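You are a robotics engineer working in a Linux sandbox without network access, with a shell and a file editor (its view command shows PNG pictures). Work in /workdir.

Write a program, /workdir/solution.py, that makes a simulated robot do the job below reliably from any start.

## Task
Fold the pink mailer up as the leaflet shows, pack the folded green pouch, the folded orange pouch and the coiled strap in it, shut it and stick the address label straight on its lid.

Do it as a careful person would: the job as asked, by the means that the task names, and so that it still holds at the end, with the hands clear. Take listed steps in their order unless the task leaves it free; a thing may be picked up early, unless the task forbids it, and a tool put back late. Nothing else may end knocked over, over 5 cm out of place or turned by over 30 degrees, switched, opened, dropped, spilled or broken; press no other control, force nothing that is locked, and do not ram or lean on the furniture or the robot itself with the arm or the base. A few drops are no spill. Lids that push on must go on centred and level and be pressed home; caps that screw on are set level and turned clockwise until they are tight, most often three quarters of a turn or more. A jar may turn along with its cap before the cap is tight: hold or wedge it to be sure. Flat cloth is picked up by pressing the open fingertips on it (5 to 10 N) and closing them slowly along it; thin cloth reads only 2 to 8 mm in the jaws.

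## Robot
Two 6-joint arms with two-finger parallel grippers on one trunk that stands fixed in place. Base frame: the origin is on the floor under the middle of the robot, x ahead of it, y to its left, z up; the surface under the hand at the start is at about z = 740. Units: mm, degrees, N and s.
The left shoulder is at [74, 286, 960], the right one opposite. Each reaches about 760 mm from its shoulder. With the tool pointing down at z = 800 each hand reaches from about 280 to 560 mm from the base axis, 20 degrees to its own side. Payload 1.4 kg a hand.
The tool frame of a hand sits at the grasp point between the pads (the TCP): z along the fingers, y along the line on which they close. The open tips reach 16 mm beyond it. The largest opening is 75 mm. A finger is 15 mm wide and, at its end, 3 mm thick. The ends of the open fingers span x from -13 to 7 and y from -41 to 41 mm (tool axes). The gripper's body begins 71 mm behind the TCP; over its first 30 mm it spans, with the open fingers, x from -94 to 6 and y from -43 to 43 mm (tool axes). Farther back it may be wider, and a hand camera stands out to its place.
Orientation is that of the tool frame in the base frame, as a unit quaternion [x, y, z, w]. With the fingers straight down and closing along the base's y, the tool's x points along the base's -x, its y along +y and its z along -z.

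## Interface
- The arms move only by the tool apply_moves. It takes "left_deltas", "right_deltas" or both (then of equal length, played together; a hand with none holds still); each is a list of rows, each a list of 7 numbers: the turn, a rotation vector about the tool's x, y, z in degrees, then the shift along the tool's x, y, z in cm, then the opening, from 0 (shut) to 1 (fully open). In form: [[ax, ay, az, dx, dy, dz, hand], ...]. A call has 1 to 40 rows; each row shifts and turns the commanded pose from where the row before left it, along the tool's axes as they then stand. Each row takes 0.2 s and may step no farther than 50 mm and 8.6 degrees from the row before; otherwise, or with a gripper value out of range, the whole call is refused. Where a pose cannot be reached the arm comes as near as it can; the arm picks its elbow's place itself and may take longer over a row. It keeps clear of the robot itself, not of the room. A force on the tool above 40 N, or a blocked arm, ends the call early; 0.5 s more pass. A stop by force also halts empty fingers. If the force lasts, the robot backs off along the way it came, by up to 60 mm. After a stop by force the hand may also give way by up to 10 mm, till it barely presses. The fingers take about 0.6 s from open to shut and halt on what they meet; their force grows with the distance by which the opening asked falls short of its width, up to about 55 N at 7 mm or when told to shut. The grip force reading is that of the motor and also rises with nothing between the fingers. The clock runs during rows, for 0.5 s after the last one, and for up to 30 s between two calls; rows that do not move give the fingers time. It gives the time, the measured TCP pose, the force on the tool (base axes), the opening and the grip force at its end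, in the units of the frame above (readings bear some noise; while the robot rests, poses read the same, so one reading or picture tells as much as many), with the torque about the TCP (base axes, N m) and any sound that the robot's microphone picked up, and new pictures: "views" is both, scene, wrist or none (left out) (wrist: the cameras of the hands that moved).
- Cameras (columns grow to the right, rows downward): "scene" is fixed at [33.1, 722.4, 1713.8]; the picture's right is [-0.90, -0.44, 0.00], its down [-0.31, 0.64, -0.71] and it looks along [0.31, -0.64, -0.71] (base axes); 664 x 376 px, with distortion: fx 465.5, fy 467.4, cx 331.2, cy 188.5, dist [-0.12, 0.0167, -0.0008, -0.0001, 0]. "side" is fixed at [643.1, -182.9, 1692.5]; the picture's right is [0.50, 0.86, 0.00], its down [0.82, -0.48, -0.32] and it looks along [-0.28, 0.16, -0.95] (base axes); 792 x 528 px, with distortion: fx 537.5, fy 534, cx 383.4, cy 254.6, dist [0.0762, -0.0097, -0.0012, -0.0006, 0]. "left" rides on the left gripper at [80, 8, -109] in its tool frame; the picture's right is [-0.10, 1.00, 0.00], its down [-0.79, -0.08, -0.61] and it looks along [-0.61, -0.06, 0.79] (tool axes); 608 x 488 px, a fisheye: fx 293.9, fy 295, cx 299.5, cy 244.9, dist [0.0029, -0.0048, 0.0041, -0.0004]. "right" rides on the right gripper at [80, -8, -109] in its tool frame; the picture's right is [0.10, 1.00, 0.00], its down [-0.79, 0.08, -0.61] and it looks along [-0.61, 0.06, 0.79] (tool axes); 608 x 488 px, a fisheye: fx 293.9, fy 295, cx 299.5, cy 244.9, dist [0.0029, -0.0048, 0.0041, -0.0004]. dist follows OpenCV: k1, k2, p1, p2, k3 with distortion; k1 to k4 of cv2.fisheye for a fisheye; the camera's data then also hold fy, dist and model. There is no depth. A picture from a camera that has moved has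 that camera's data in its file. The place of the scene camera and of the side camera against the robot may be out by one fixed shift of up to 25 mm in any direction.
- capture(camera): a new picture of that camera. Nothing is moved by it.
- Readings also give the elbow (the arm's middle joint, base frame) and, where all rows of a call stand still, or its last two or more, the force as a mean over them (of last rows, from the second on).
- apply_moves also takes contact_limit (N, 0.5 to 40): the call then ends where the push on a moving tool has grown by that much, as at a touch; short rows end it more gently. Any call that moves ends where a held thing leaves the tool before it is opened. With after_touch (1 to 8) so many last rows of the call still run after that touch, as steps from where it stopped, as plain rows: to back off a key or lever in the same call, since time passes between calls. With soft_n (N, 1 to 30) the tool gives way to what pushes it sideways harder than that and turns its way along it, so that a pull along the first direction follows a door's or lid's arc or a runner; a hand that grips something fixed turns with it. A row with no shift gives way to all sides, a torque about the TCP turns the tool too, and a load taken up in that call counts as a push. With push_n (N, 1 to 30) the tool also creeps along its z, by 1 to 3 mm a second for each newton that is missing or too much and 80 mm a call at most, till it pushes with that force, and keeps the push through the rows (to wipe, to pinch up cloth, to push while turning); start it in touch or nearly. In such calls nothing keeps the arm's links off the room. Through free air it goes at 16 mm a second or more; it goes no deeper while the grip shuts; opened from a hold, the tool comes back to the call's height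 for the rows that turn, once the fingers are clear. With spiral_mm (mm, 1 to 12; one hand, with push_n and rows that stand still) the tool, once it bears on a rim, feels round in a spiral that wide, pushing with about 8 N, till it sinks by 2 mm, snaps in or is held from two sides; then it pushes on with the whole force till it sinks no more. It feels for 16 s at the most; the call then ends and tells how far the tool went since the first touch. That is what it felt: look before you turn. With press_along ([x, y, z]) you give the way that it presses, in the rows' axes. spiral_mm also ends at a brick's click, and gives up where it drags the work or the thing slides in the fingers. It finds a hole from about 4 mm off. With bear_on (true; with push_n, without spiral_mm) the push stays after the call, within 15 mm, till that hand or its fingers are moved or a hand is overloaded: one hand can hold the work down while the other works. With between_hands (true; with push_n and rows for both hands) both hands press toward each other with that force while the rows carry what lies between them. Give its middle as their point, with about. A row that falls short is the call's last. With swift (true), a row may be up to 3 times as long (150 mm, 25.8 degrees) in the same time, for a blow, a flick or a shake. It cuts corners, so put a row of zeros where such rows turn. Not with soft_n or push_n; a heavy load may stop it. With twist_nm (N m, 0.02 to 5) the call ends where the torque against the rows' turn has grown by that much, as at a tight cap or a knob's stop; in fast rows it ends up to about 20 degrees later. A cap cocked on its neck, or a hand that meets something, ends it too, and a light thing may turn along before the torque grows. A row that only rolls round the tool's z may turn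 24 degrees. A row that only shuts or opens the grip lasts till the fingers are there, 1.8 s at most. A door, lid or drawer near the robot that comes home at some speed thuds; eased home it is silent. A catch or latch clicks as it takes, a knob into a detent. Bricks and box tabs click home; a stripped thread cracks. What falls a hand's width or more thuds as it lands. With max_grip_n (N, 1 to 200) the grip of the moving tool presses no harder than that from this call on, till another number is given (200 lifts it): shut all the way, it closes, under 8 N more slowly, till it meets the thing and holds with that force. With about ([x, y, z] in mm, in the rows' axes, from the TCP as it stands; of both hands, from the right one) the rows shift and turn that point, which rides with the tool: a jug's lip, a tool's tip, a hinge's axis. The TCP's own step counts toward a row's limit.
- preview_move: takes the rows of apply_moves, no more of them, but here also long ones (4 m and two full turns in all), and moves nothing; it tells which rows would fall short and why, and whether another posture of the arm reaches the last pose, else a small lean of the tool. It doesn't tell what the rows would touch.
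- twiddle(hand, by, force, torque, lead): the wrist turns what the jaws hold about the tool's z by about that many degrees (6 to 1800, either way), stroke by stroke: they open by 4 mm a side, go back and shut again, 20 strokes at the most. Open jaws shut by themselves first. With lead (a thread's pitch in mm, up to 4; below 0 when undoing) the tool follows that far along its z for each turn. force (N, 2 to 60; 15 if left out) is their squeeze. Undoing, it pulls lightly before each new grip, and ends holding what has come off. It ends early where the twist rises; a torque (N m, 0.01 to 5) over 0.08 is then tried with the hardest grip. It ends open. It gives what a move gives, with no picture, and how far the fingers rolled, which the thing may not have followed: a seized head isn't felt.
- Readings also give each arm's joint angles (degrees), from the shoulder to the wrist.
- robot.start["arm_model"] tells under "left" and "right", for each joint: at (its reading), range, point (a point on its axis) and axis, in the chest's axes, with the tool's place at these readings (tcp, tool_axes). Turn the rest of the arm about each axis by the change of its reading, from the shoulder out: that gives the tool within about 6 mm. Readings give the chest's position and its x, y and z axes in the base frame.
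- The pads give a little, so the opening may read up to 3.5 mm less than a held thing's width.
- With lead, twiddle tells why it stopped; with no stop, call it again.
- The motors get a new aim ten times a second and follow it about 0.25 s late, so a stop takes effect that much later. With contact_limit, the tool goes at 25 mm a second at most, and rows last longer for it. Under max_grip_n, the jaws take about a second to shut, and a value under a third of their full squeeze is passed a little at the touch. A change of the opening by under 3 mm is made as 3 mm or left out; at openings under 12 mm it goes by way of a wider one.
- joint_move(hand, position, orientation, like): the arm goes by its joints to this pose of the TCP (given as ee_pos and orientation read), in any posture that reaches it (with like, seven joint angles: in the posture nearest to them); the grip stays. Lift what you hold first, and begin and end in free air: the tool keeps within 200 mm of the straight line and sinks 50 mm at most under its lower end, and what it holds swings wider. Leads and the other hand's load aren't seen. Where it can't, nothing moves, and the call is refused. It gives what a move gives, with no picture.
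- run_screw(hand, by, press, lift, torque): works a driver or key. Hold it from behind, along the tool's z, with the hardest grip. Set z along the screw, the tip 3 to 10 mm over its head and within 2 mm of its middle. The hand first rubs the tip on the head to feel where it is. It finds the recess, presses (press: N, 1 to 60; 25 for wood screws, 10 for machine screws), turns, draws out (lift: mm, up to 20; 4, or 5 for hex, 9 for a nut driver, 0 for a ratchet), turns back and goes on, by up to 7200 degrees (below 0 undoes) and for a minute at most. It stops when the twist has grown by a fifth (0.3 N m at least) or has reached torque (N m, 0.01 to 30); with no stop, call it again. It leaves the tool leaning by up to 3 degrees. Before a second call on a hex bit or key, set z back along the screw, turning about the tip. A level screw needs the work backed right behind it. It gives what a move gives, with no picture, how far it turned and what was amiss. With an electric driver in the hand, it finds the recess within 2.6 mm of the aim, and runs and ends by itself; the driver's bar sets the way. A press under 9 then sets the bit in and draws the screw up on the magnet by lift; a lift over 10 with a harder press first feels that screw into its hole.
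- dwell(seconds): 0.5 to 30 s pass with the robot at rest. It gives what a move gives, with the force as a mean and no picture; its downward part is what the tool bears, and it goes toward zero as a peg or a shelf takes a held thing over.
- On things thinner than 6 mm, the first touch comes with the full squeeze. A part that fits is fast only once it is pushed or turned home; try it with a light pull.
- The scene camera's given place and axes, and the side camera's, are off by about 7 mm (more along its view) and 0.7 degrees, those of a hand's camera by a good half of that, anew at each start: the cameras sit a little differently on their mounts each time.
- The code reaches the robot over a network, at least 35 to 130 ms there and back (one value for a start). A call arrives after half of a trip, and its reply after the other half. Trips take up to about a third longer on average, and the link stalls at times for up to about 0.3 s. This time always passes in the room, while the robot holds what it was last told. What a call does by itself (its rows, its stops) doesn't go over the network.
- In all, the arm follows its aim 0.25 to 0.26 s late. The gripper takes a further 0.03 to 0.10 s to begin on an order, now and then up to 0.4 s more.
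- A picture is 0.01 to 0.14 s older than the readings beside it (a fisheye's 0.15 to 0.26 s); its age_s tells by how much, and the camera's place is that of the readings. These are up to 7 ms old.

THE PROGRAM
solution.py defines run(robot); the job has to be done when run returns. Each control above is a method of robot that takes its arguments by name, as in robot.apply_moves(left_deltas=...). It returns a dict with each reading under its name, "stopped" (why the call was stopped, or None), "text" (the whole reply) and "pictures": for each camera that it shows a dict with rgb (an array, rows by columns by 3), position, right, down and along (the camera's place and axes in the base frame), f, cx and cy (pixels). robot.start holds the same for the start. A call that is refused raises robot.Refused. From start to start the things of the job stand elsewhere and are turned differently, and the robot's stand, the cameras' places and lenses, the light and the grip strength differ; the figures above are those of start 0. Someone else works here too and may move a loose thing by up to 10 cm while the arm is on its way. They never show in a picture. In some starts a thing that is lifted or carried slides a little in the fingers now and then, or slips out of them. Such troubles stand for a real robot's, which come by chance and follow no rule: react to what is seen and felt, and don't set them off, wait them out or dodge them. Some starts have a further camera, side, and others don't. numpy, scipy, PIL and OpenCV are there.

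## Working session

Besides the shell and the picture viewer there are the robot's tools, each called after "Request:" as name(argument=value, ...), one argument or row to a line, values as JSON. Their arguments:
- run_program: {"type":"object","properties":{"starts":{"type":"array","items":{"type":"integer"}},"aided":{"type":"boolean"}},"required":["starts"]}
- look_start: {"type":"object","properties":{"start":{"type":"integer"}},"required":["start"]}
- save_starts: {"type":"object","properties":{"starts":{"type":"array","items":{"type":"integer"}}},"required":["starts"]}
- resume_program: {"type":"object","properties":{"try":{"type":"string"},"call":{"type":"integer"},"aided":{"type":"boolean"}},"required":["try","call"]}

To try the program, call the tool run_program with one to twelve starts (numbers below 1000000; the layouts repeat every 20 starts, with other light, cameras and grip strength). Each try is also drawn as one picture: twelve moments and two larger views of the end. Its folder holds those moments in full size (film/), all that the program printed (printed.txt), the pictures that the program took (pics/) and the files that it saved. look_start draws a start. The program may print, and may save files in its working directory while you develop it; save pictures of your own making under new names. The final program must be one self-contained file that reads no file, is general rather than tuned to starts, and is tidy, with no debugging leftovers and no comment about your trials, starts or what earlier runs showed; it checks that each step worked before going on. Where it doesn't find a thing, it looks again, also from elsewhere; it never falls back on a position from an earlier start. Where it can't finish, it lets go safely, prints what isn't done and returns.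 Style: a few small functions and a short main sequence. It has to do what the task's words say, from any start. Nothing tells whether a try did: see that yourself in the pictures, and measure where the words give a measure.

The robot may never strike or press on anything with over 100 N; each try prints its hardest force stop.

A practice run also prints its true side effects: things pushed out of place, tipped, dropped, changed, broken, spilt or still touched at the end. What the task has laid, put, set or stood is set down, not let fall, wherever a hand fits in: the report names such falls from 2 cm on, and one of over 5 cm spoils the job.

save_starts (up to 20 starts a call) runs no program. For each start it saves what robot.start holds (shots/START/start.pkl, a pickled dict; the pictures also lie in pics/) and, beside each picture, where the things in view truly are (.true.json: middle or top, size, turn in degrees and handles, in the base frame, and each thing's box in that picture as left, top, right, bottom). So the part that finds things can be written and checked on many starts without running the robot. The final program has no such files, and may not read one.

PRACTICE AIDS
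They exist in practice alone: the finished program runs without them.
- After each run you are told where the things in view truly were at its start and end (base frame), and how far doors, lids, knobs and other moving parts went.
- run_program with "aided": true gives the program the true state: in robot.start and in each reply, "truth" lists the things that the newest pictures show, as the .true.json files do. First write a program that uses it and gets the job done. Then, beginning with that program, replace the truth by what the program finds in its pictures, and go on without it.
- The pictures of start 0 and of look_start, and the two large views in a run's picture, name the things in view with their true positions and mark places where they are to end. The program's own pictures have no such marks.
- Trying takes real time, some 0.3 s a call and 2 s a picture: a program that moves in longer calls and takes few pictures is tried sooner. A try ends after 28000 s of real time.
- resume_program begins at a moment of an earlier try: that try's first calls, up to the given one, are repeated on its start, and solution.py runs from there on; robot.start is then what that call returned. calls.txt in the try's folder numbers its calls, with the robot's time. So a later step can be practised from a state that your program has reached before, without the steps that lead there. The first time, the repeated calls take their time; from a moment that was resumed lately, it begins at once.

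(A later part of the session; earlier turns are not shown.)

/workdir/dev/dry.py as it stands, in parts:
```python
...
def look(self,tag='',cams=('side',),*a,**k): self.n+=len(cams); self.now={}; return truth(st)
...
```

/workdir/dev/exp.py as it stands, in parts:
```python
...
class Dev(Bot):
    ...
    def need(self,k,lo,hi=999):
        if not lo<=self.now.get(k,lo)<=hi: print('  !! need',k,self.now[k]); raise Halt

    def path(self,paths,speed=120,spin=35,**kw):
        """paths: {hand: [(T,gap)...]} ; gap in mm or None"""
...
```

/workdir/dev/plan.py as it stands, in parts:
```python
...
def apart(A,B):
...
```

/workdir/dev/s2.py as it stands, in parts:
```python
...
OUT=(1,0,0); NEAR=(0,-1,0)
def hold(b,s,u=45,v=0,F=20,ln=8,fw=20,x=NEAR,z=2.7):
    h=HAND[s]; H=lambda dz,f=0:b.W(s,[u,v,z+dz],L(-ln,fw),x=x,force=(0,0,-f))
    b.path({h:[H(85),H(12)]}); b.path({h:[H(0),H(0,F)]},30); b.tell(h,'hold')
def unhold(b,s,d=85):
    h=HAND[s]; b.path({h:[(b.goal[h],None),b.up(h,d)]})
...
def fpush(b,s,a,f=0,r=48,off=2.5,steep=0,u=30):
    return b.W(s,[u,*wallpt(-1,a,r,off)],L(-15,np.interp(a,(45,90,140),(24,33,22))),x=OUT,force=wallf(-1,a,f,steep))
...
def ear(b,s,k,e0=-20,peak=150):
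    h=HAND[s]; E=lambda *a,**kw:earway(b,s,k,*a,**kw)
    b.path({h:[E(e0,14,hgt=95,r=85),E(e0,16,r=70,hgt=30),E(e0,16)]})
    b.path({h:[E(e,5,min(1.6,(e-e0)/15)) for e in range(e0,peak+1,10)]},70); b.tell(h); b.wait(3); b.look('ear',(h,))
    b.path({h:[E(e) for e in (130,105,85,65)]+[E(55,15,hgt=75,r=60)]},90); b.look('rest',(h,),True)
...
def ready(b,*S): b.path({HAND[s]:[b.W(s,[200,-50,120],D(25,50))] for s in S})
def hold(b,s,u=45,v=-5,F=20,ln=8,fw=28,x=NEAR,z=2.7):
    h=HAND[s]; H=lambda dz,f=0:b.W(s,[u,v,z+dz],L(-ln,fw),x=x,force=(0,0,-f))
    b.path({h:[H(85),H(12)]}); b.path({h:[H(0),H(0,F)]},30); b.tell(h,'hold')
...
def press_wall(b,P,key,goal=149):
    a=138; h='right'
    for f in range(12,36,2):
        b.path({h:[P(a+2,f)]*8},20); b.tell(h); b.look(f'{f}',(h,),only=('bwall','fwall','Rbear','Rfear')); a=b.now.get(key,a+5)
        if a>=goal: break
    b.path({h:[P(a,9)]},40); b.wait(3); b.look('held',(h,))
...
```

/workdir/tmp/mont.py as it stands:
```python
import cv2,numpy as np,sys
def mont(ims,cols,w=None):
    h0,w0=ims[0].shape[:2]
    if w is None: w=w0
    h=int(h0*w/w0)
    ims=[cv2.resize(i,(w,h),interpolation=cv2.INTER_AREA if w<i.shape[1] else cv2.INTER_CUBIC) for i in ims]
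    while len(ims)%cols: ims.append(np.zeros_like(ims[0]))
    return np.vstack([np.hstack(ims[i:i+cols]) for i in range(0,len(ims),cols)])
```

```bash
cd /workdir && cat dev/box.py
```

```text
from lib import *
from scipy.spatial import ConvexHull
MID=1.35
def rect(u0,u1,v0,v1): return [(u0,v0),(u1,v0),(u1,v1),(u0,v1)]
def sym(h): return h+[(-u,v) for u,v in h[::-1]]
PAN={'base':(None,None,None,rect(-95.7,95.7,-56.6,56.6)),
 'front':('base',(0,-56.6),-X,sym([(0,-106.5),(7,-109.5),(10,-116.6),(93.5,-116.6),(93.5,-56.6)])),
 'back':('base',(0,56.6),X,rect(-93.5,93.5,56.6,117.3)),
 'lid':('back',(0,117.3),X,rect(-85,85,117.3,227.1)),
 'tuck':('lid',(0,227.1),X,sym([(80,227.1),(80,260),(78,269),(74,275.5),(68,279.5),(60,281)]))}
for s,n in((1,'R'),(-1,'L')):
    m=lambda P,k=1:[(s*u,k*v) for u,v in P]
    ear=[(92.4,59.5),(140,59.5),(144,63.5),(144,99.5),(120,113),(92.4,115)]
    PAN.update({n+'out':('base',(s*95.7,0),-s*Y,m(rect(95.7,156.8,-57.6,57.6))),n+'top':(n+'out',(s*156.8,0),-s*Y,m(rect(156.8,163.6,-53,53))),
      n+'inn':(n+'top',(s*163.6,0),-s*Y,m([(163.6,-53),(222,-50.3),(222,50.3),(163.6,53)])),
      n+'fear':('front',(s*92.4,0),-s*Y,m(ear,-1)),n+'bear':('back',(s*92.4,0),-s*Y,m(ear)),
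      n+'wing':('lid',(s*85,0),-s*Y,m([(85,121),(97.5,123.5),(109,131),(120,142.5),(135.7,165),(135.7,202),(85,220)]))})
def frames(a):
    F={}
    for n,(p,o,ax,_) in PAN.items(): F[n]=np.eye(4) if p is None else F[p]@turn_about([*o,MID],ax,a.get(n,0))
    return F
def grid(poly,step=2.5):
    P=np.array(poly,float); out=[]
    for a,b in zip(P,np.roll(P,-1,0)): out+=list(np.linspace(a,b,int(np.linalg.norm(b-a)/step)+2))
    lo,hi=P.min(0),P.max(0)
    out+=[(u,v) for u in np.arange(lo[0],hi[0],step) for v in np.arange(lo[1],hi[1],step) if cv2.pointPolygonTest(P.astype(np.float32),(u,v),False)>0]
    return np.c_[out,np.full(len(out),MID)]
GRID={n:grid(p[3]) for n,p in PAN.items()}
def cyl(a,b,r,n=10):
    a,b=np.array(a,float),np.array(b,float); d=unit(b-a); e=unit(np.cross(d,[.3,.5,.8])); f=np.cross(d,e)
    return [p+r*(np.cos(t)*e+np.sin(t)*f) for p in(a,b) for t in np.arange(n)*2*np.pi/n]
def boxp(x,y,z): return [(a,b,c) for a in x for b in y for c in z]
def hand_parts(gap):
    g=gap/2; H={}
    for s in(1,-1):
        H[f'tip{s:+d}']=boxp((-6,7),(s*g,s*(g+2.8)),(16,))+boxp((-33,7),(s*g,s*(g+7)),(-9,))
        H[f'fin{s:+d}']=boxp((-33,7),(s*g,s*(g+7)),(-9,))+boxp((-94,7),(s*g,s*(g+27)),(-50,-62))
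    H['body']=boxp((-94,7),(-48,48),(-65,-101)); H['neck']=cyl((-44,0,-100),(-44,0,-166),32)
    H['cam']=boxp((62,105),(-25,25),(-100,-135)); H['stalk']=boxp((0,70),(-15,15),(-112,-130))
    return {k:np.array(v,float) for k,v in H.items()}
def arm_parts(arm,q,T,gap):
    H={k:tf(T,v) for k,v in hand_parts(gap).items()}
    F,_,P,A=arm.fk(q,True); E=T@inv(F); P=tf(E,P); A=A@E[:3,:3].T; o=tf(T,[-44,0,-166])
    H['wrist']=np.array(cyl(o-40*A[4],o+75*A[4],30)); H['fore']=np.array(cyl(P[3],P[2],36))
    return H
def gaps(H,a,skip=()):
    """H: hulls in the mailer frame -> {(part,panel):clearance}"""
    F=frames(a); out={}
    for k,V in H.items():
        eq=ConvexHull(V).equations; out[k,'table']=V[:,2].min(); lo,hi=V.min(0)-15,V.max(0)+15
        for n,G in GRID.items():
            if n in skip: continue
            P=tf(F[n],G); P=P[((P>lo)&(P<hi)).all(1)]
            if len(P): out[k,n]=(P@eq[:,:3].T+eq[:,3]).max(1).min()-MID
    return out
def draw(Hs,a,views=((0,0),(90,0),(0,90)),W=420,R=210,ctr=(30,20,80)):
    F=frames(a); ims=[]
    for az,el in views:
        im=np.full((W,W,3),255,np.uint8); V=rot(X,-(90-el))@rot(Z,-az)
        px=lambda P:(((np.asarray(P)-ctr)@V.T)[:,:2]*[1,-1]*W/2/R*16+W*8).astype(np.int32)
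        for H,col in zip(Hs,((170,170,170),(230,190,140))):
            for k,P in H.items(): cv2.polylines(im,[cv2.convexHull(px(P))],True,(0,0,0) if k[:3] in('tip','fin') else col,1,cv2.LINE_AA,4)
        for n,p in PAN.items(): cv2.polylines(im,[px(tf(F[n],np.c_[p[3],np.full(len(p[3]),MID)]))],True,(180,0,220),1,cv2.LINE_AA,4)
        ims.append(im)
    return np.hstack(ims)
```

View /workdir/tmp/leaf.png

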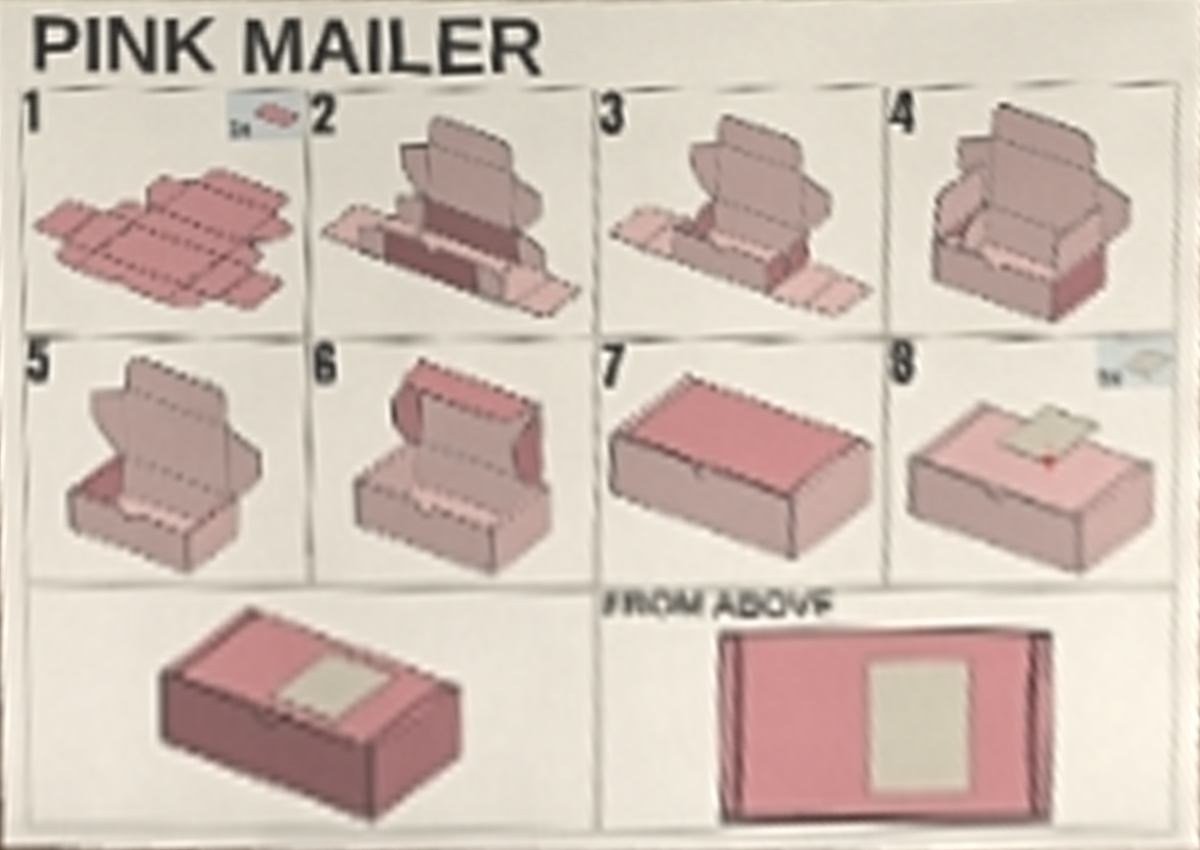

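```bash
cd /workdir && cat runs/052_start1/log.txt | cut -c1-220; cat tmp/show.py; cat tmp/log.sh; cat dev/dry.py; cat dev/cal.py
```

```text
[80] rest t=177.3 moved [0. 1.] 0 z 741.0 tilt 0 | bwall=82 fwall=7 Lfear=1 Linn=12 Ltop=1
[83] hold l tip [-59.8   0.9  -4. ] err [-9.8 -7.1 -6.7] [-0.9  1.7  0.3] F [-0.4 -0.9 26.9] gap 0.0
[84]  r tip [ 65.5 -92.5  12.7] err [ 1.2 -0.4  1.7] [ 0.3 -0.2  0.1] F [ 1.1 -3.7 -0.2] gap 45.9
[85] pad t=187.0 moved [0. 0.] 0 z 741.0 tilt 0 | bwall=82 fwall=7 Lbear=-27 Lfear=1 Linn=12 Ltop=1
[86]  r tip [ 68.3 -82.2  32.2] err [ 4.9  3.  -0.8] [ 0.6 -1.3 -0.5] F [-1.3 -2.7 -3.3] gap 45.9
[87] a30 t=188.7 moved [1. 2.] 1 z 741.0 tilt 0 | bwall=82 fwall=26 Lbear=-27 Lfear=1 Linn=12 Ltop=1
[88]  r tip [ 68.3 -66.7  50.5] err [ 6.2 -2.8 -5.2] [-0.8 -1.6 -0.1] F [ 0.2 -2.7 -3.1] gap 45.9
[89] a60 t=190.6 moved [1.1 3. ] 1 z 741.0 tilt 0 | bwall=82 fwall=48 Lbear=-27 Lfear=1 Linn=12 Ltop=1
[90]  r tip [ 68.9 -35.2  57. ] err [ 3.9  2.6 -0.2] [ 0.4 -0.4 -1.1] F [ 3.3 -5.2 -0.1] gap 24.8
[91] a100 t=193.0 moved [2.1 8. ] 4 z 741.0 tilt 0 | bwall=82 fwall=86 Lbear=-27 Lfear=1 Ltop=1
[93] rest t=195.5 moved [2.1 8. ] 4 z 741.0 tilt 0 | bwall=82 fwall=42 Lbear=-27 Lfear=1 Linn=12 Ltop=1 lid=1
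[97] hold l tip [-156.    -7.9   -1.4] err [-6.  -7.9 -4.1] [-1.1  0.9 -0.1] F [-0.7 -4.6 24.7] gap 0.0
[100] 135 t=208.4 moved [-1.3 31.2] 10 z 741.0 tilt 0 | bwall=82 fwall=80 Lbear=-27 Lfear=1 Linn=12
  !! need f 80.2
import sys,glob,pickle; sys.path.insert(0,'/workdir/dev'); sys.path.insert(0,'/workdir/tmp')
from lib import *
from mont import mont
# show.py run cam [numbers|a-b] -> tmp/o.png ; fixed cameras are cropped round the mailer
run=sorted(glob.glob('/workdir/runs/*'+sys.argv[1]+'*'))[-1] if sys.argv[1]!='last' else sorted(glob.glob('/workdir/runs/*'))[-1]
cams=sys.argv[2].split(','); sel=sys.argv[3] if len(sys.argv)>3 else '0-9999'; cols=int(sys.argv[4]) if len(sys.argv)>4 else 4; W=int(sys.argv[5]) if len(sys.argv)>5 else 400
R=float(sys.argv[6]) if len(sys.argv)>6 else 240
want=set()
for p in sel.split(','):
    a=p.split('-'); want|=set(range(int(a[0]),int(a[-1])+1))
ims=[]
for f in sorted(glob.glob(run+'/snap_*.pkl')):
    c=pickle.load(open(f,'rb'))
    if c['n'] not in want or (c['cam'] not in cams and cams!=['all']): continue
    im=c['rgb'][...,::-1].copy()
    if c['cam'] in('side','scene'):
        ctr=np.array(c['centre'] if 'centre' in c else truth(c)['pink mailer']['centre'])+[20,0,30]; Pc=tf(inv(cam_pose(c)),ctr); p=project(c,Pc); r=R*c['f']/Pc[2]
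        A=np.float32([[W/2/r,0,W/2-p[0]*W/2/r],[0,W/2/r,W*.4-p[1]*W/2/r]]); im=cv2.warpAffine(im,A,(W,int(W*.8)),flags=cv2.INTER_CUBIC)
    else: im=cv2.resize(im,(W,int(W*.8)),interpolation=cv2.INTER_AREA if W<600 else cv2.INTER_CUBIC)
    cv2.putText(im,f"{c['n']} {c['tag']}",(4,16),0,.5,(0,255,255),1,cv2.LINE_AA); ims.append(im)
cv2.imwrite('/workdir/tmp/o.png',mont(ims,min(cols,len(ims)))); print(run,len(ims))
cat $(ls -d /workdir/runs/* | tail -1)/log.txt | sed 's/ moved/ mv/; s/ z 74[012].0 tilt 0//; s/  */ /g; s/\[ /[/g; s/ t=[0-9.]*//; s/ mv \[-\?0\. -\?0\.\] -\?0//' | sed -E 's/ [A-Za-z]+=-?[012]\b//g; s/\.[0-9]?([] ])/\1/g' | cut -c1-170 | awk -v n=${1:-0} '{k=$1; gsub(/[^0-9]/,"",k)} k+0>=n || /\.\.|!!|\?\?/'
# offline IK/clearance check of solution.py: python dev/dry.py [start]
import sys,os; sys.path.insert(0,'/workdir/dev'); sys.path.insert(0,'/workdir')
from exp import *
import exp
from scipy.spatial import cKDTree
def body(arm,q,gap):
    """spheres (x,y,z,r) of hand and forearm"""
    T,_,P,A=arm.fk(q,True); g=gap/2; S=[]
    for s in(-1,1):
        S+=[(0,s*(g+2),12,5),(-10,s*(g+4),-8,12),(-20,s*(g+9),-30,18),(-55,s*(g+12),-45,18),(-10,s*(g+12),-50,18)]
        S+=[(x,s*25,-75,22) for x in(-12,-44,-76)]
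    S+=[(-44,0,-110,32),(-44,0,-140,32),(0,0,-125,10),(30,0,-120,10),(60,0,-118,10),(85,0,-115,20)]
    S=np.array(S,float); S[:,:3]=tf(T,S[:,:3]); o=tf(T,[-44,0,-166])
    R=[(*(o+d*A[4]),32) for d in(-40,0,45)]+[(*(P[3]+(P[2]-P[3])*t),36) for t in np.linspace(0,1,7)]
    return np.vstack([S,R])
class Fake:
    class Refused(Exception): pass
    def __init__(s,start): s.start=start; s.b=None
    def reply(s):
        r=dict(s.b.last); r.update(text='',stopped=None)
        for h in HANDS:
            C=s.b.cmd[h]; q=s.b.arm[h].ik(C,s.b.q(h))[0] if h not in s.q else s.q[h]
            r[h+'_ee_pos']=C[:3,3]; r[h+'_orientation']=Rot.from_matrix(C[:3,:3]).as_quat(); r[h+'_joint angles']=np.insert(q,2,0); r[h+'_finger_gap']=s.b.grip[h]*75+4
        return r
    def apply_moves(s,**k):
        b=s.b; rows={h:k.get(h+'_deltas') for h in HANDS}; T={h:b.cmd[h] for h in HANDS}; seq={h:[] for h in HANDS}
        n=max(len(r) for r in rows.values() if r)
        for h in HANDS:
            for r in (rows[h] or [[0]*6+[b.grip[h]]]*n)[::-1]:
                seq[h].insert(0,(T[h],r[6]*75)); T[h]=T[h]@inv(pose(Rot.from_rotvec(np.radians(r[:3])).as_matrix(),np.array(r[3:6])*10))
        s.q={h:b.q(h) for h in HANDS}; worst={}
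        for i in range(n):
            B={}
            for h in HANDS:
                s.q[h],m=b.arm[h].ik(seq[h][i][0],s.q[h]); B[h]=body(b.arm[h],s.q[h],seq[h][i][1]); S=B[h]
                d=np.hypot(np.maximum(S[:,0]-110,0),np.maximum(np.abs(S[:,2]-890)-30,0))-S[:,3]
                for key,v in((h+' ik',m),(h+' bar',d.min()),(h+' table',(S[10:,2]-S[10:,3]).min()-740+12 if 0 else 99)): worst[key]=min(worst.get(key,(999,0)),(round(v),i))
            a,c=B.values(); d=(np.linalg.norm(a[:,None,:3]-c[None,:,:3],axis=2)-a[:,None,3]-c[None,:,3]).min(); worst['arms']=min(worst.get('arms',(999,0)),(round(d),i))
        bad={k:v for k,v in worst.items() if v[0]<(5 if 'ik' in k else 25)}
        if bad: print('   DRY',b.n+1,'rows',n,bad,file=sys.stderr)
        return s.reply()
    def preview_move(s,**k): return {'text':''}
    def dwell(s,seconds): return s.reply()
sn=int(sys.argv[1]) if len(sys.argv)>1 else 1
os.makedirs(f'/workdir/tmp/dry_start{sn}',exist_ok=True); os.chdir(f'/workdir/tmp/dry_start{sn}')
st=pickle.load(open(f'/workdir/shots/{sn}/start.pkl','rb'))
import json
if 'truth' not in st:
    d=json.load(open(sorted(glob.glob(f'/workdir/shots/{sn}/pics/*side.true.json'))[0])); st['truth']=d if isinstance(d,list) else d.get('things',d)
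f=Fake(st); f.q={}
init=Dev.__init__
def __init__(self,robot,resume=None):
    init(self,robot,resume); sys.stdout=sys.__stdout__; f.b=self
Dev.__init__=__init__; Dev.tell=lambda *a,**k:None; Dev.save=lambda s:None; Dev.strict=False
def look(self,tag='',cams=('side',),*a,**k): self.n+=len(cams); self.now={}; return truth(st)
Dev.look=look
from box import *
from plan import apart
def check(b,goals,seq):
    N=len(next(iter(goals.values()))); best={}
    for i in sorted({*range(1,N,3),N-1}):
        Hs={}
        for h in HANDS:
            T,g=(goals[h][i],seq[h][i][1]) if h in goals else (b.goal[h],b.grip[h]*75)
            Hs[h]={n:tf(inv(b.M),V) for n,V in arm_parts(b.arm[h],b.arm[h].ik(T,b.q(h))[0],T,g).items()}
            if h in goals:
                for (p,n),v in gaps({k:V for k,V in Hs[h].items() if k[:3]!='tip'},b.ang).items():
                    if v<(1 if p[:3]=='fin' else 10): best[h[0]+':'+n]=min(best.get(h[0]+':'+n,(99,)),(round(v),p,i))
    if best: print('   HIT',b.n+1,'rows',N,' '.join(f'{k}/{p}{v:+d}@{i}' for k,(v,p,i) in best.items()),file=sys.stderr)
Dev.check=check
import solution; solution.run(f); print('dry done',f.b.n)
from flat import *
import copy
from scipy.optimize import least_squares
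def edge_fit(c, img, C, P, T, radii, free=6, floor=0.05):
    """P points, T tangents (bright side on the left in the picture is decided by sign), C camera pose"""
def finger_edges(gap=75):
    E=[]
    for s in (-1,1):
        g=gap/2
        for a,b,inside in (((7,g+2.8,15),(7,g+6.6,-7),(7,g,0)),((7,g+.6,16),(7,g+2.2,16),(7,g+1,0)),((6,g,16),(-5,g,16),(7,g+3,0))):
            for t in np.linspace(0,1,8): E.append([np.array(a)*(1-t)+np.array(b)*t,np.subtract(b,a),inside]); E[-1]=np.array(E[-1])*[1,s,1]
    return np.array(E)
def find_fingers(cs):
    """camera pose in the true tool frame"""
    c=cs[0]; h=c['cam']
    K=np.mean([inv(read_pose(k['read'],h))@cam_pose(k) for k in cs],0); K=pose(Rot.from_matrix(K[:3,:3]).as_matrix(),K[:3,3])
    m=np.mean([magenta(k['rgb'])[0] for k in cs],0); E=finger_edges()
    def geom(d):
        Ki=inv(pose(None,d)@K); px=project(c,tf(Ki,E[:,0])); t=project(c,tf(Ki,E[:,0]+.01*E[:,1]))-px
        n=np.c_[t[:,1],-t[:,0]]; n/=np.linalg.norm(n,axis=1)[:,None]
        n*=-np.sign(((project(c,tf(Ki,E[:,2]))-px)*n).sum(1))[:,None]
        return px,n
    def score(d,w):
        px,n=geom(d); v=grab(m,np.stack([px+w*n,px-w*n],1)); return np.mean(v[:,0]-v[:,1])
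    g=np.arange(-12,12.1,2); best=max(([x,y,z] for x in g for y in g for z in g[::2]),key=lambda d:score(np.array(d),1.5))
    d=np.array(best,float)
    for _ in range(6):
        px,n=geom(d); pl=grab(m,px[:,None]+np.arange(-2.5,2.51,.5)[None,:,None]*n[:,None])
        lo=pl[:,:2].mean(1);hi=pl[:,-2:].mean(1); r=-(np.clip((pl-lo[:,None])/(hi-lo+1e-6)[:,None],0,1).sum(1)-5.5)*.5
        Jm=np.stack([((geom(d+e*.01)[0]-px)*n).sum(1)/.01 for e in np.eye(3)],1)
        d=d+np.linalg.lstsq(Jm,r,rcond=None)[0]
    return K,d,np.std(r)
def hand_mask(c,K,gap=75):
    im=np.zeros(c['rgb'].shape[:2],np.uint8); g=gap/2
    hulls=[[(x,s*y,z) for x,y,z in ((7,g,16),(7,g+3,16),(-7,g,16),(7,g+7,-9),(7,g+28,-50),(7,g+28,-75),(-94,g,-50),(-94,g+28,-50),(7,g,-75),(-94,g,-75))] for s in(-1,1)]
    hulls.append([(x,y,z) for x in(7,-94) for y in(-50,50) for z in(-62,-140)])
    for H in hulls:
        H=np.array(H,float); pts=(H[:,None,None]+np.linspace(0,1,5)[:,None]*(H[None,:,None]-H[:,None,None])).reshape(-1,3)
        cv2.fillConvexPoly(im,cv2.convexHull(project(c,tf(inv(K),pts)).astype(np.int32)),1)
    y,x=np.indices(im.shape); im[np.hypot(x-c['cx'],y-c['cy'])>315]=1
    return cv2.dilate(im,np.ones((9,9)))
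def grav(arm,q):
    T,Jm,P,A=arm.fk(q,True)
    coms=np.array([(P[1]+P[2])/2,(P[2]+P[3])/2,(P[3]+P[4])/2,P[5],tf(T,[-40,0,-100])]); m=np.array([1.3,1.0,.4,.35,.7])
    return np.array([0]+[A[j]@np.cross(((coms[j-1:]-P[j])*m[j-1:,None]).sum(0)/1000,[0,0,-9.81]) for j in range(1,6)])
SIG=np.array([2]*6+[3]*3+[.5]*3+[3]*3+[1]*3+[.1,.1,.5,.5,.5]); MEAN=np.r_[np.zeros(18),.05,0,.6,.5,0]
SOFT=57.3/np.array([72,72,68,10.3,10.5,10])
class Truer:
    def __init__(self,arm): self.arm=arm; self.x=MEAN.copy(); self.K=None; self.views=[]
    def parts(self,x): return pose(None,[350,0,740])@expm(x[12:18])@pose(None,[-350,0,-740]), expm(x[6:12])
    def true(self,q,x=None,g=None):
        x=self.x if x is None else x; g=grav(self.arm,q) if g is None else g; B,E=self.parts(x)
        return B@self.arm.fk(q+x[:6]+np.r_[0,x[18:]]*g)@E
    def command(self,T,q=None,load=None):
        B,E=self.parts(self.x); qt,m=self.arm.ik(inv(B)@T@inv(E),q)
        q=qt-self.x[:6]-np.r_[0,self.x[18:]]*grav(self.arm,qt-self.x[:6])
        if load is not None and np.any(load):
            _,_,P,A=self.arm.fk(qt,True); q=q+SOFT*np.array([a@(np.cross((T[:3,3]-p)/1000,load[:3])+load[3:]) for p,a in zip(P,A)])
        m=min(np.minimum(q-self.arm.range[:,0],self.arm.range[:,1]-q).min(),99 if m>-99 else m)
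        return self.arm.fk(q),q,m
    def solve(self):
        G=[grav(self.arm,q) for q,T in self.views]
        def err(x):
            return np.array([np.r_[E[:3,3],rotvec(E[:3,:3])] for E in (inv(T)@self.true(q,x,g) for (q,T),g in zip(self.views,G))])
        self.x=least_squares(lambda x:np.r_[(err(x)/[1,1,1,.25,.25,.25]).ravel(),(x-MEAN)/SIG],self.x,max_nfev=6).x
        return err(self.x)
BL=model(half)
def calibrate(arm,cs,M):
    t=Truer(arm); K,d,s=find_fingers(cs); t.K=pose(None,d)@K; mask=hand_mask(cs[0],t.K)
    for c in cs:
        h=c['cam']; T0=read_pose(c['read'],h); q=arm.ik(T0,np.array(c['read'][h+'_joint angles'])[J])[0]
        C,i=fit(c,inv(M)@cam_pose(c),*BL,mask=mask)
        if (i['ok']&(np.abs(i['r'])<1.5)).sum()>80: t.views.append((q,M@C@inv(t.K)))
    e=t.solve(); t.info=f'fingers {d} {s:.2f} views {len(t.views)} rms {np.sqrt((e**2).mean(0))} x {t.x}'
    return t
```

```bash
cd /workdir && cat >> dev/s2.py <<'EOF'
def front_over(b):
    P=lambda *a,**k:fpush(b,1,*a,u=35,**k)
    unhold(b,-1,30); hold(b,-1,30,30,F=25,ln=28,fw=20,x=OUT)
    b.path({'right':[P(50,0,85,14),P(45,0,50,10)]})
    b.path({'right':[P(a,np.clip((a-55)/9,0,5.3)) for a in range(55,136,10)]},50); b.look('135',('right',)); b.need('f',110)
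    press_wall(b,lambda a,f:P(a,f,off=1.5,steep=12),'f')
    b.path({'right':[P(140,5),P(120,2),P(100,0),P(80),P(70),P(70,0,100,10)]},60); b.look('rest',('right','side'),True)
EOF
cat > solution.py <<'EOF'
import sys; sys.path.insert(0,'/workdir/dev')
from s2 import *
def run(robot):
    b=Dev(robot,('052_start1',93)); A=b.ang; A.update(back=82,Lbear=-27,Rbear=-27,front=140)
    front_over(b); A.update(front=88,Lfear=-18,Rfear=-18)
    unhold(b,-1); ready(b,1,-1); hold(b,-1)
    ear(b,1,1,-30); A.update(Rbear=88); ear(b,1,-1); A.update(Rfear=88)
    unhold(b,-1); ready(b,1,-1); hold(b,1)
    ear(b,-1,1,-30); A.update(Lbear=88); ear(b,-1,-1); A.update(Lfear=88); ready(b,-1)
EOF
python dev/dry.py 1 2>&1 | cut -c1-200
```

```text
   HIT 94 rows 11 l:front/fin-1-9@1
   HIT 96 rows 11 l:front/fin-1+0@1
   HIT 115 rows 9 l:front/body+9@1 l:Lfear/body+10@1
   HIT 116 rows 12 r:Rbear/fin+1+0@11
   HIT 123 rows 18 r:Rfear/fin-1+1@1
   HIT 128 rows 11 l:front/body+9@1 l:Lfear/body+10@1
   HIT 131 rows 9 r:front/body+9@1 r:Rfear/body+3@1
   HIT 132 rows 12 l:Lbear/fin-1+0@11
   HIT 139 rows 18 l:Lfear/fin+1+1@1
dry done 144
```

Request:
resume_program(
  try="052_start1",
  call=93,
  aided=true,
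)

```text
start 1: the program crashed; ended at 212 s after 10 calls; force stops 1, the hardest at 40 N; side effects: post box is still touched; post box front is still touched; picture: runs/053_start1/film.png
truly, at the start (base frame, mm): pink mailer middle [390.0, 30.0, 741.0], turned -79.0 degrees; folded green pouch middle [590.0, -368.0, 749.0], turned -75.0 degrees; pink mailer inside top [394.0, 31.0, 743.0], turned -79.0 degrees; folded orange pouch middle [447.0, -394.0, 749.0], turned 95.0 degrees; coiled strap middle [584.0, -140.0, 749.0], turned -96.0 degrees; address label middle [617.0, 230.0, 815.0], turned -74.0 degrees; pink mailer left inner wall middle [353.0, 220.0, 741.0], turned to 0.0 degrees (shut 90.0, open 0.0); pink mailer left wall top middle [359.0, 188.0, 741.0], turned to 0.0 degrees (shut 90.0, open 0.0); pink mailer left outer wall middle [366.0, 154.0, 741.0], turned to -0.0 degrees (shut 90.0, open 0.0); pink mailer left front ear middle [283.0, 129.0, 741.0], turned to -0.0 degrees (shut 90.0, open 0.0); pink mailer left back ear middle [452.0, 162.0, 741.0], turned to 0.0 degrees (shut 90.0, open 0.0); pink mailer left lid wing middle [539.0, 168.0, 741.0], turned to 0.0 degrees (shut 90.0, open 0.0)
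truly, at the end (base frame, mm): pink mailer middle [431.0, 15.0, 741.0], turned -80.0 degrees; folded green pouch middle [590.0, -368.0, 749.0], turned -75.0 degrees; pink mailer inside top [435.0, 16.0, 743.0], turned -80.0 degrees; folded orange pouch middle [447.0, -394.0, 749.0], turned 95.0 degrees; coiled strap middle [484.0, -491.0, 749.0], turned -134.0 degrees; address label middle [617.0, 230.0, 815.0], turned -74.0 degrees; pink mailer front wall middle [365.0, 3.0, 770.0], turned to 69.3 degrees (shut 90.0, open 0.0); pink mailer back wall middle [491.0, 26.0, 772.0], turned to 82.1 degrees (shut 90.0, open 0.0); pink mailer right front ear middle [387.0, -112.0, 769.0], turned to 0.1 degrees (shut 90.0, open 0.0); pink mailer left outer wall middle [409.0, 140.0, 742.0], turned to 0.0 degrees (shut 90.0, open 0.0); pink mailer left back ear middle [481.0, 141.0, 769.0], turned to -27.3 degrees (shut 90.0, open 0.0); pink mailer left front ear middle [345.0, 119.0, 769.0], turned to 1.2 degrees (shut 90.0, open 0.0); pink mailer lid middle [502.0, 28.0, 856.0], turned to 0.7 degrees (shut 90.0, open 0.0); pink mailer left wall top middle [402.0, 173.0, 742.0], turned to 0.8 degrees (shut 90.0, open 0.0); pink mailer right outer wall middle [454.0, -109.0, 742.0], turned to 0.0 degrees (shut 90.0, open 0.0); pink mailer left lid wing middle [483.0, 133.0, 857.0], turned to 0.0 degrees (shut 90.0, open 0.0)
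truly, parts that move: pink mailer left inner wall turns from 90 (shut) to 0 (open) degrees: 0 at the start, 0 to 11.9 on the way, 11.9 at the end; pink mailer left wall top turns from 90 (shut) to 0 (open) degrees: 0 at the start, 0 to 0.9 on the way, 0.8 at the end; pink mailer left outer wall turns from 90 (shut) to 0 (open) degrees: -0 at the start, -0 to -0 on the way, 0 at the end; pink mailer left front ear turns from 90 (shut) to 0 (open) degrees: -0 at the start, -0 to 1.2 on the way, 1.2 at the end; pink mailer left back ear turns from 90 (shut) to 0 (open) degrees: 0 at the start, -27.3 to 0 on the way, -27.3 at the end; pink mailer left lid wing turns from 90 (shut) to 0 (open) degrees: 0 at the start, 0 to 0 on the way, 0 at the end; pink mailer right front ear turns from 90 (shut) to 0 (open) degrees: 0.1 at the start, 0.1 to 0.1 on the way, 0.1 at the end; pink mailer front wall turns from 90 (shut) to 0 (open) degrees: 20.5 at the start, 6.6 to 114.7 on the way, 69.3 at the end
Traceback (most recent call last):
  File "solution.py", line 5, in run
    front_over(b); A.update(front=88,Lfear=-18,Rfear=-18)
    ~~~~~~~~~~^^^
  File "/workdir/dev/s2.py", line 178, in front_over
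    press_wall(b,lambda a,f:P(a,f,off=1.5,steep=12),'f')
    ~~~~~~~~~~^^^^^^^^^^^^^^^^^^^^^^^^^^^^^^^^^^^^^^^^^^
  File "/workdir/dev/s2.py", line 134, in press_wall
    b.path({h:[P(a+2,f)]*8},20); b.tell(h); b.look(f'{f}',(h,),only=('bwall','fwall','Rbear','Rfear')); a=b.now.get(key,a+5)
    ~~~~~~^^^^^^^^^^^^^^^^^^^^^
  File "/workdir/dev/exp.py", line 110, in path
    print('  !!',r['stopped']); self.snap('scene'); raise Halt
                                                    ^^^^^^^^^^
exp.Halt
```

```bash
cd /workdir && sh tmp/log.sh
```

```text
[96] hold l tip [-40 22 -5] err [-10 -7 -7] [-1 2 0 ] F [-2 -3 28] gap 0.0
[99] 135 mv [-0 1] 0 | bwall=82 fwall=114 Lbear=-27
[100] r tip [36 -46 24] err [1 -25 -8] [-4 -0 2] F [1 -13 13] gap 0.0
[101] 12 mv [-0 1] 0 | bwall=82 fwall=112
 . 102 ['stopped in row 5 (left hand): the force on the tool passed its limit at 40 N (the readings are from after the stop) (hand on the other arm); the commanded pose i
 !! stopped in row 5 (left hand): the force on the tool passed its limit at 40 N (the readings are from after the stop) (hand on the other arm); the commanded pose is now
```

```bash
cd /workdir && python tmp/show.py last all 0-999 3 500
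```

```text
/workdir/runs/053_start1 3
```

View /workdir/tmp/o.png

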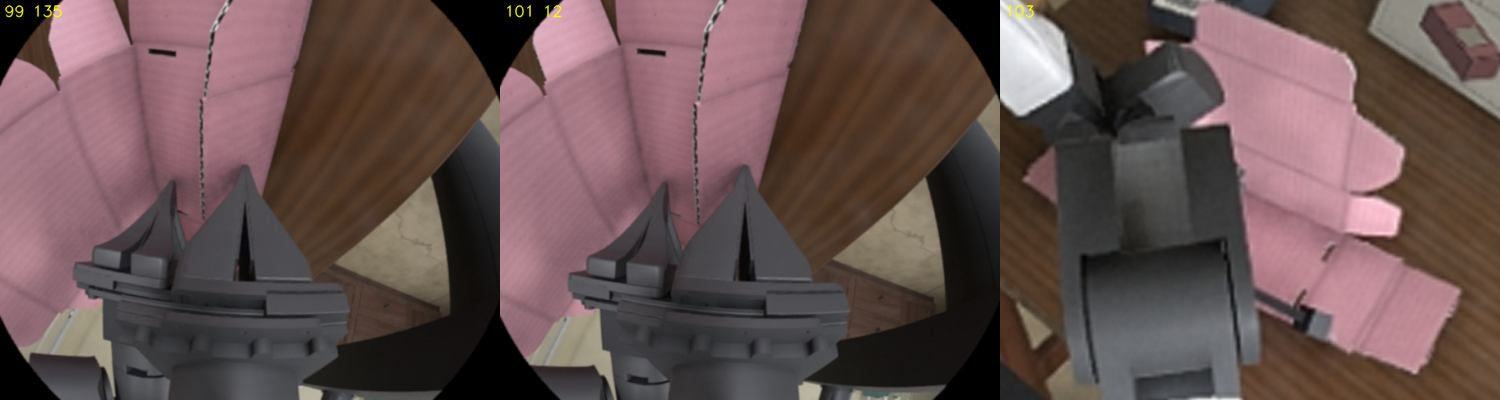

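```bash
cd /workdir && cat dev/plan.py | head -30; python - <<'EOF'
s=open('dev/dry.py').read()
s=s.replace("    if best: print('   HIT'","""        for k1,V1 in Hs['left'].items():
            for k2,V2 in Hs['right'].items():
                if (V1.min(0)-V2.max(0)).max()<20 and (V2.min(0)-V1.max(0)).max()<20:
                    v=apart(V1,V2)
                    if v<14: best['ARMS']=min(best.get('ARMS',(99,)),(round(v),k1+'|'+k2,i))
    if best: print('   HIT'""")
open('dev/dry.py','w').write(s)
EOF
python dev/dry.py 1 2>&1 | cut -c1-200
```

```text
# offline pose design: from plan import *
from exp import *
from box import *
class Off:
    W=Dev.W
    def __init__(s,x=400,y=0,yaw=-90):
        s.M=pose(rot(Z,yaw),[x,y,740]); s0=pickle.load(open('/workdir/shots/1/start.pkl','rb')); s.arm={h:Arm(s0,h) for h in HANDS}
    def parts(s,h,w):
        q,m=s.arm[h].ik(w[0]); return arm_parts(s.arm[h],q,w[0],w[1]),q,m
    def check(s,h,w,a,tag='',lim=8,other=None,ignore=()):
        H,q,m=s.parts(h,w); xs=min(V[:,0].min() for k,V in H.items() if k!='fore'); H={k:tf(inv(s.M),V) for k,V in H.items()}
        g={k:v for k,v in gaps(H,a).items() if v<lim and k[1] not in ignore}; best={}
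        for (p,n),v in g.items(): best[n]=min(best.get(n,(99,'')),(v,p))
        o=''
        if other is not None:
            O={k:tf(inv(s.M),V) for k,V in s.parts('left' if h=='right' else 'right',other)[0].items()}; o=' arms %.0f %s %s'%apart(H,O)
        print(tag,f'ik {m:.0f} x {xs:.0f}',' '.join(f'{n}:{p}{v:+.0f}' for n,(v,p) in best.items())+o); return H
def dense(V): return (V[:,None,None]+np.linspace(0,.5,4)[:,None]*(V[None,:,None]-V[:,None,None])).reshape(-1,3)
def apart(A,B):
    from scipy.spatial import cKDTree
    best=(999,'','')
    for k,V in A.items():
        eq=ConvexHull(V).equations; t=cKDTree(dense(V))
        for n,U in B.items():
            P=dense(U); d=(P@eq[:,:3].T+eq[:,3]).max(1).min()
            if d>0: d=(d+t.query(P)[0].min())/2
            best=min(best,(d,k,n))
    return best
Traceback (most recent call last):
  File "/workdir/dev/dry.py", line 76, in <module>
    import solution; solution.run(f); print('dry done',f.b.n)
                     ~~~~~~~~~~~~^^^
  File "/workdir/solution.py", line 5, in run
    front_over(b); A.update(front=88,Lfear=-18,Rfear=-18)
    ~~~~~~~~~~^^^
  File "/workdir/dev/s2.py", line 175, in front_over
    unhold(b,-1,30); hold(b,-1,30,30,F=25,ln=28,fw=20,x=OUT)
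    ~~~~~~^^^^^^^^^
  File "/workdir/dev/s2.py", line 9, in unhold
    h=HAND[s]; b.path({h:[(b.goal[h],None),b.up(h,d)]})
               ~~~~~~^^^^^^^^^^^^^^^^^^^^^^^^^^^^^^^^^^
  File "/workdir/dev/exp.py", line 94, in path
    self.check(goals,seq); i=0; N=len(seq[h])
    ~~~~~~~~~~^^^^^^^^^^^
  File "/workdir/dev/dry.py", line 72, in check
    v=apart(V1,V2)
  File "/workdir/dev/plan.py", line 22, in apart
    for k,V in A.items():
               ^^^^^^^
AttributeError: 'numpy.ndarray' object has no attribute 'items'. Did you mean: 'item'?
```

```bash
cd /workdir && cat >> dev/box.py <<'EOF'
def hull_gap(A,B):
    """lower bound of the distance between two convex point sets (Gilbert)"""
    D=(A[:,None]-B[None]).reshape(-1,3); x=D[np.argmin((D**2).sum(1))]; best=-99
    for _ in range(40):
        n=np.linalg.norm(x)
        if n<.05: break
        d=D@x/n; s=D[d.argmin()]; best=max(best,d.min())
        if n-best<.5: break
        e=s-x; x=x+e*np.clip(-x@e/(e@e),0,1)
    return max(best,-1)
def arms_gap(A,B,lim=20):
    best=(99,'')
    for k1,V1 in A.items():
        for k2,V2 in B.items():
            if (V1.min(0)-V2.max(0)).max()<lim and (V2.min(0)-V1.max(0)).max()<lim: best=min(best,(round(hull_gap(V1,V2)),k1+'|'+k2))
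    return best
EOF
python - <<'EOF'
s=open('dev/dry.py').read()
a=s.index("        for k1,V1 in Hs['left']"); c=s.index("    if best: print('   HIT'")
s=s[:a]+"""        v,k=arms_gap(Hs['left'],Hs['right'])
        if v<14: best['ARMS']=min(best.get('ARMS',(99,)),(v,k,i))
"""+s[c:]
open('dev/dry.py','w').write(s)
EOF
python dev/dry.py 1 2>&1 | cut -c1-200
```

```text
   HIT 94 rows 11 l:front/fin-1-9@1
   HIT 96 rows 11 l:front/fin-1+0@1
   HIT 98 rows 10 ARMS/body|body-1@9
   HIT 100 rows 10 ARMS/body|body-1@1
   HIT 102 rows 9 ARMS/body|body-1@1
   HIT 104 rows 9 ARMS/body|body-1@1
   HIT 106 rows 3 ARMS/body|body-1@1
   HIT 109 rows 14 ARMS/body|body-1@1
   HIT 115 rows 9 l:front/body+9@1 l:Lfear/body+10@1
   HIT 116 rows 12 r:Rbear/fin+1+0@11
   HIT 123 rows 18 r:Rfear/fin-1+1@1
   HIT 128 rows 11 l:front/body+9@1 l:Lfear/body+10@1
   HIT 131 rows 9 r:front/body+9@1 r:Rfear/body+3@1
   HIT 132 rows 12 l:Lbear/fin-1+0@11
   HIT 139 rows 18 l:Lfear/fin+1+1@1
dry done 144
```

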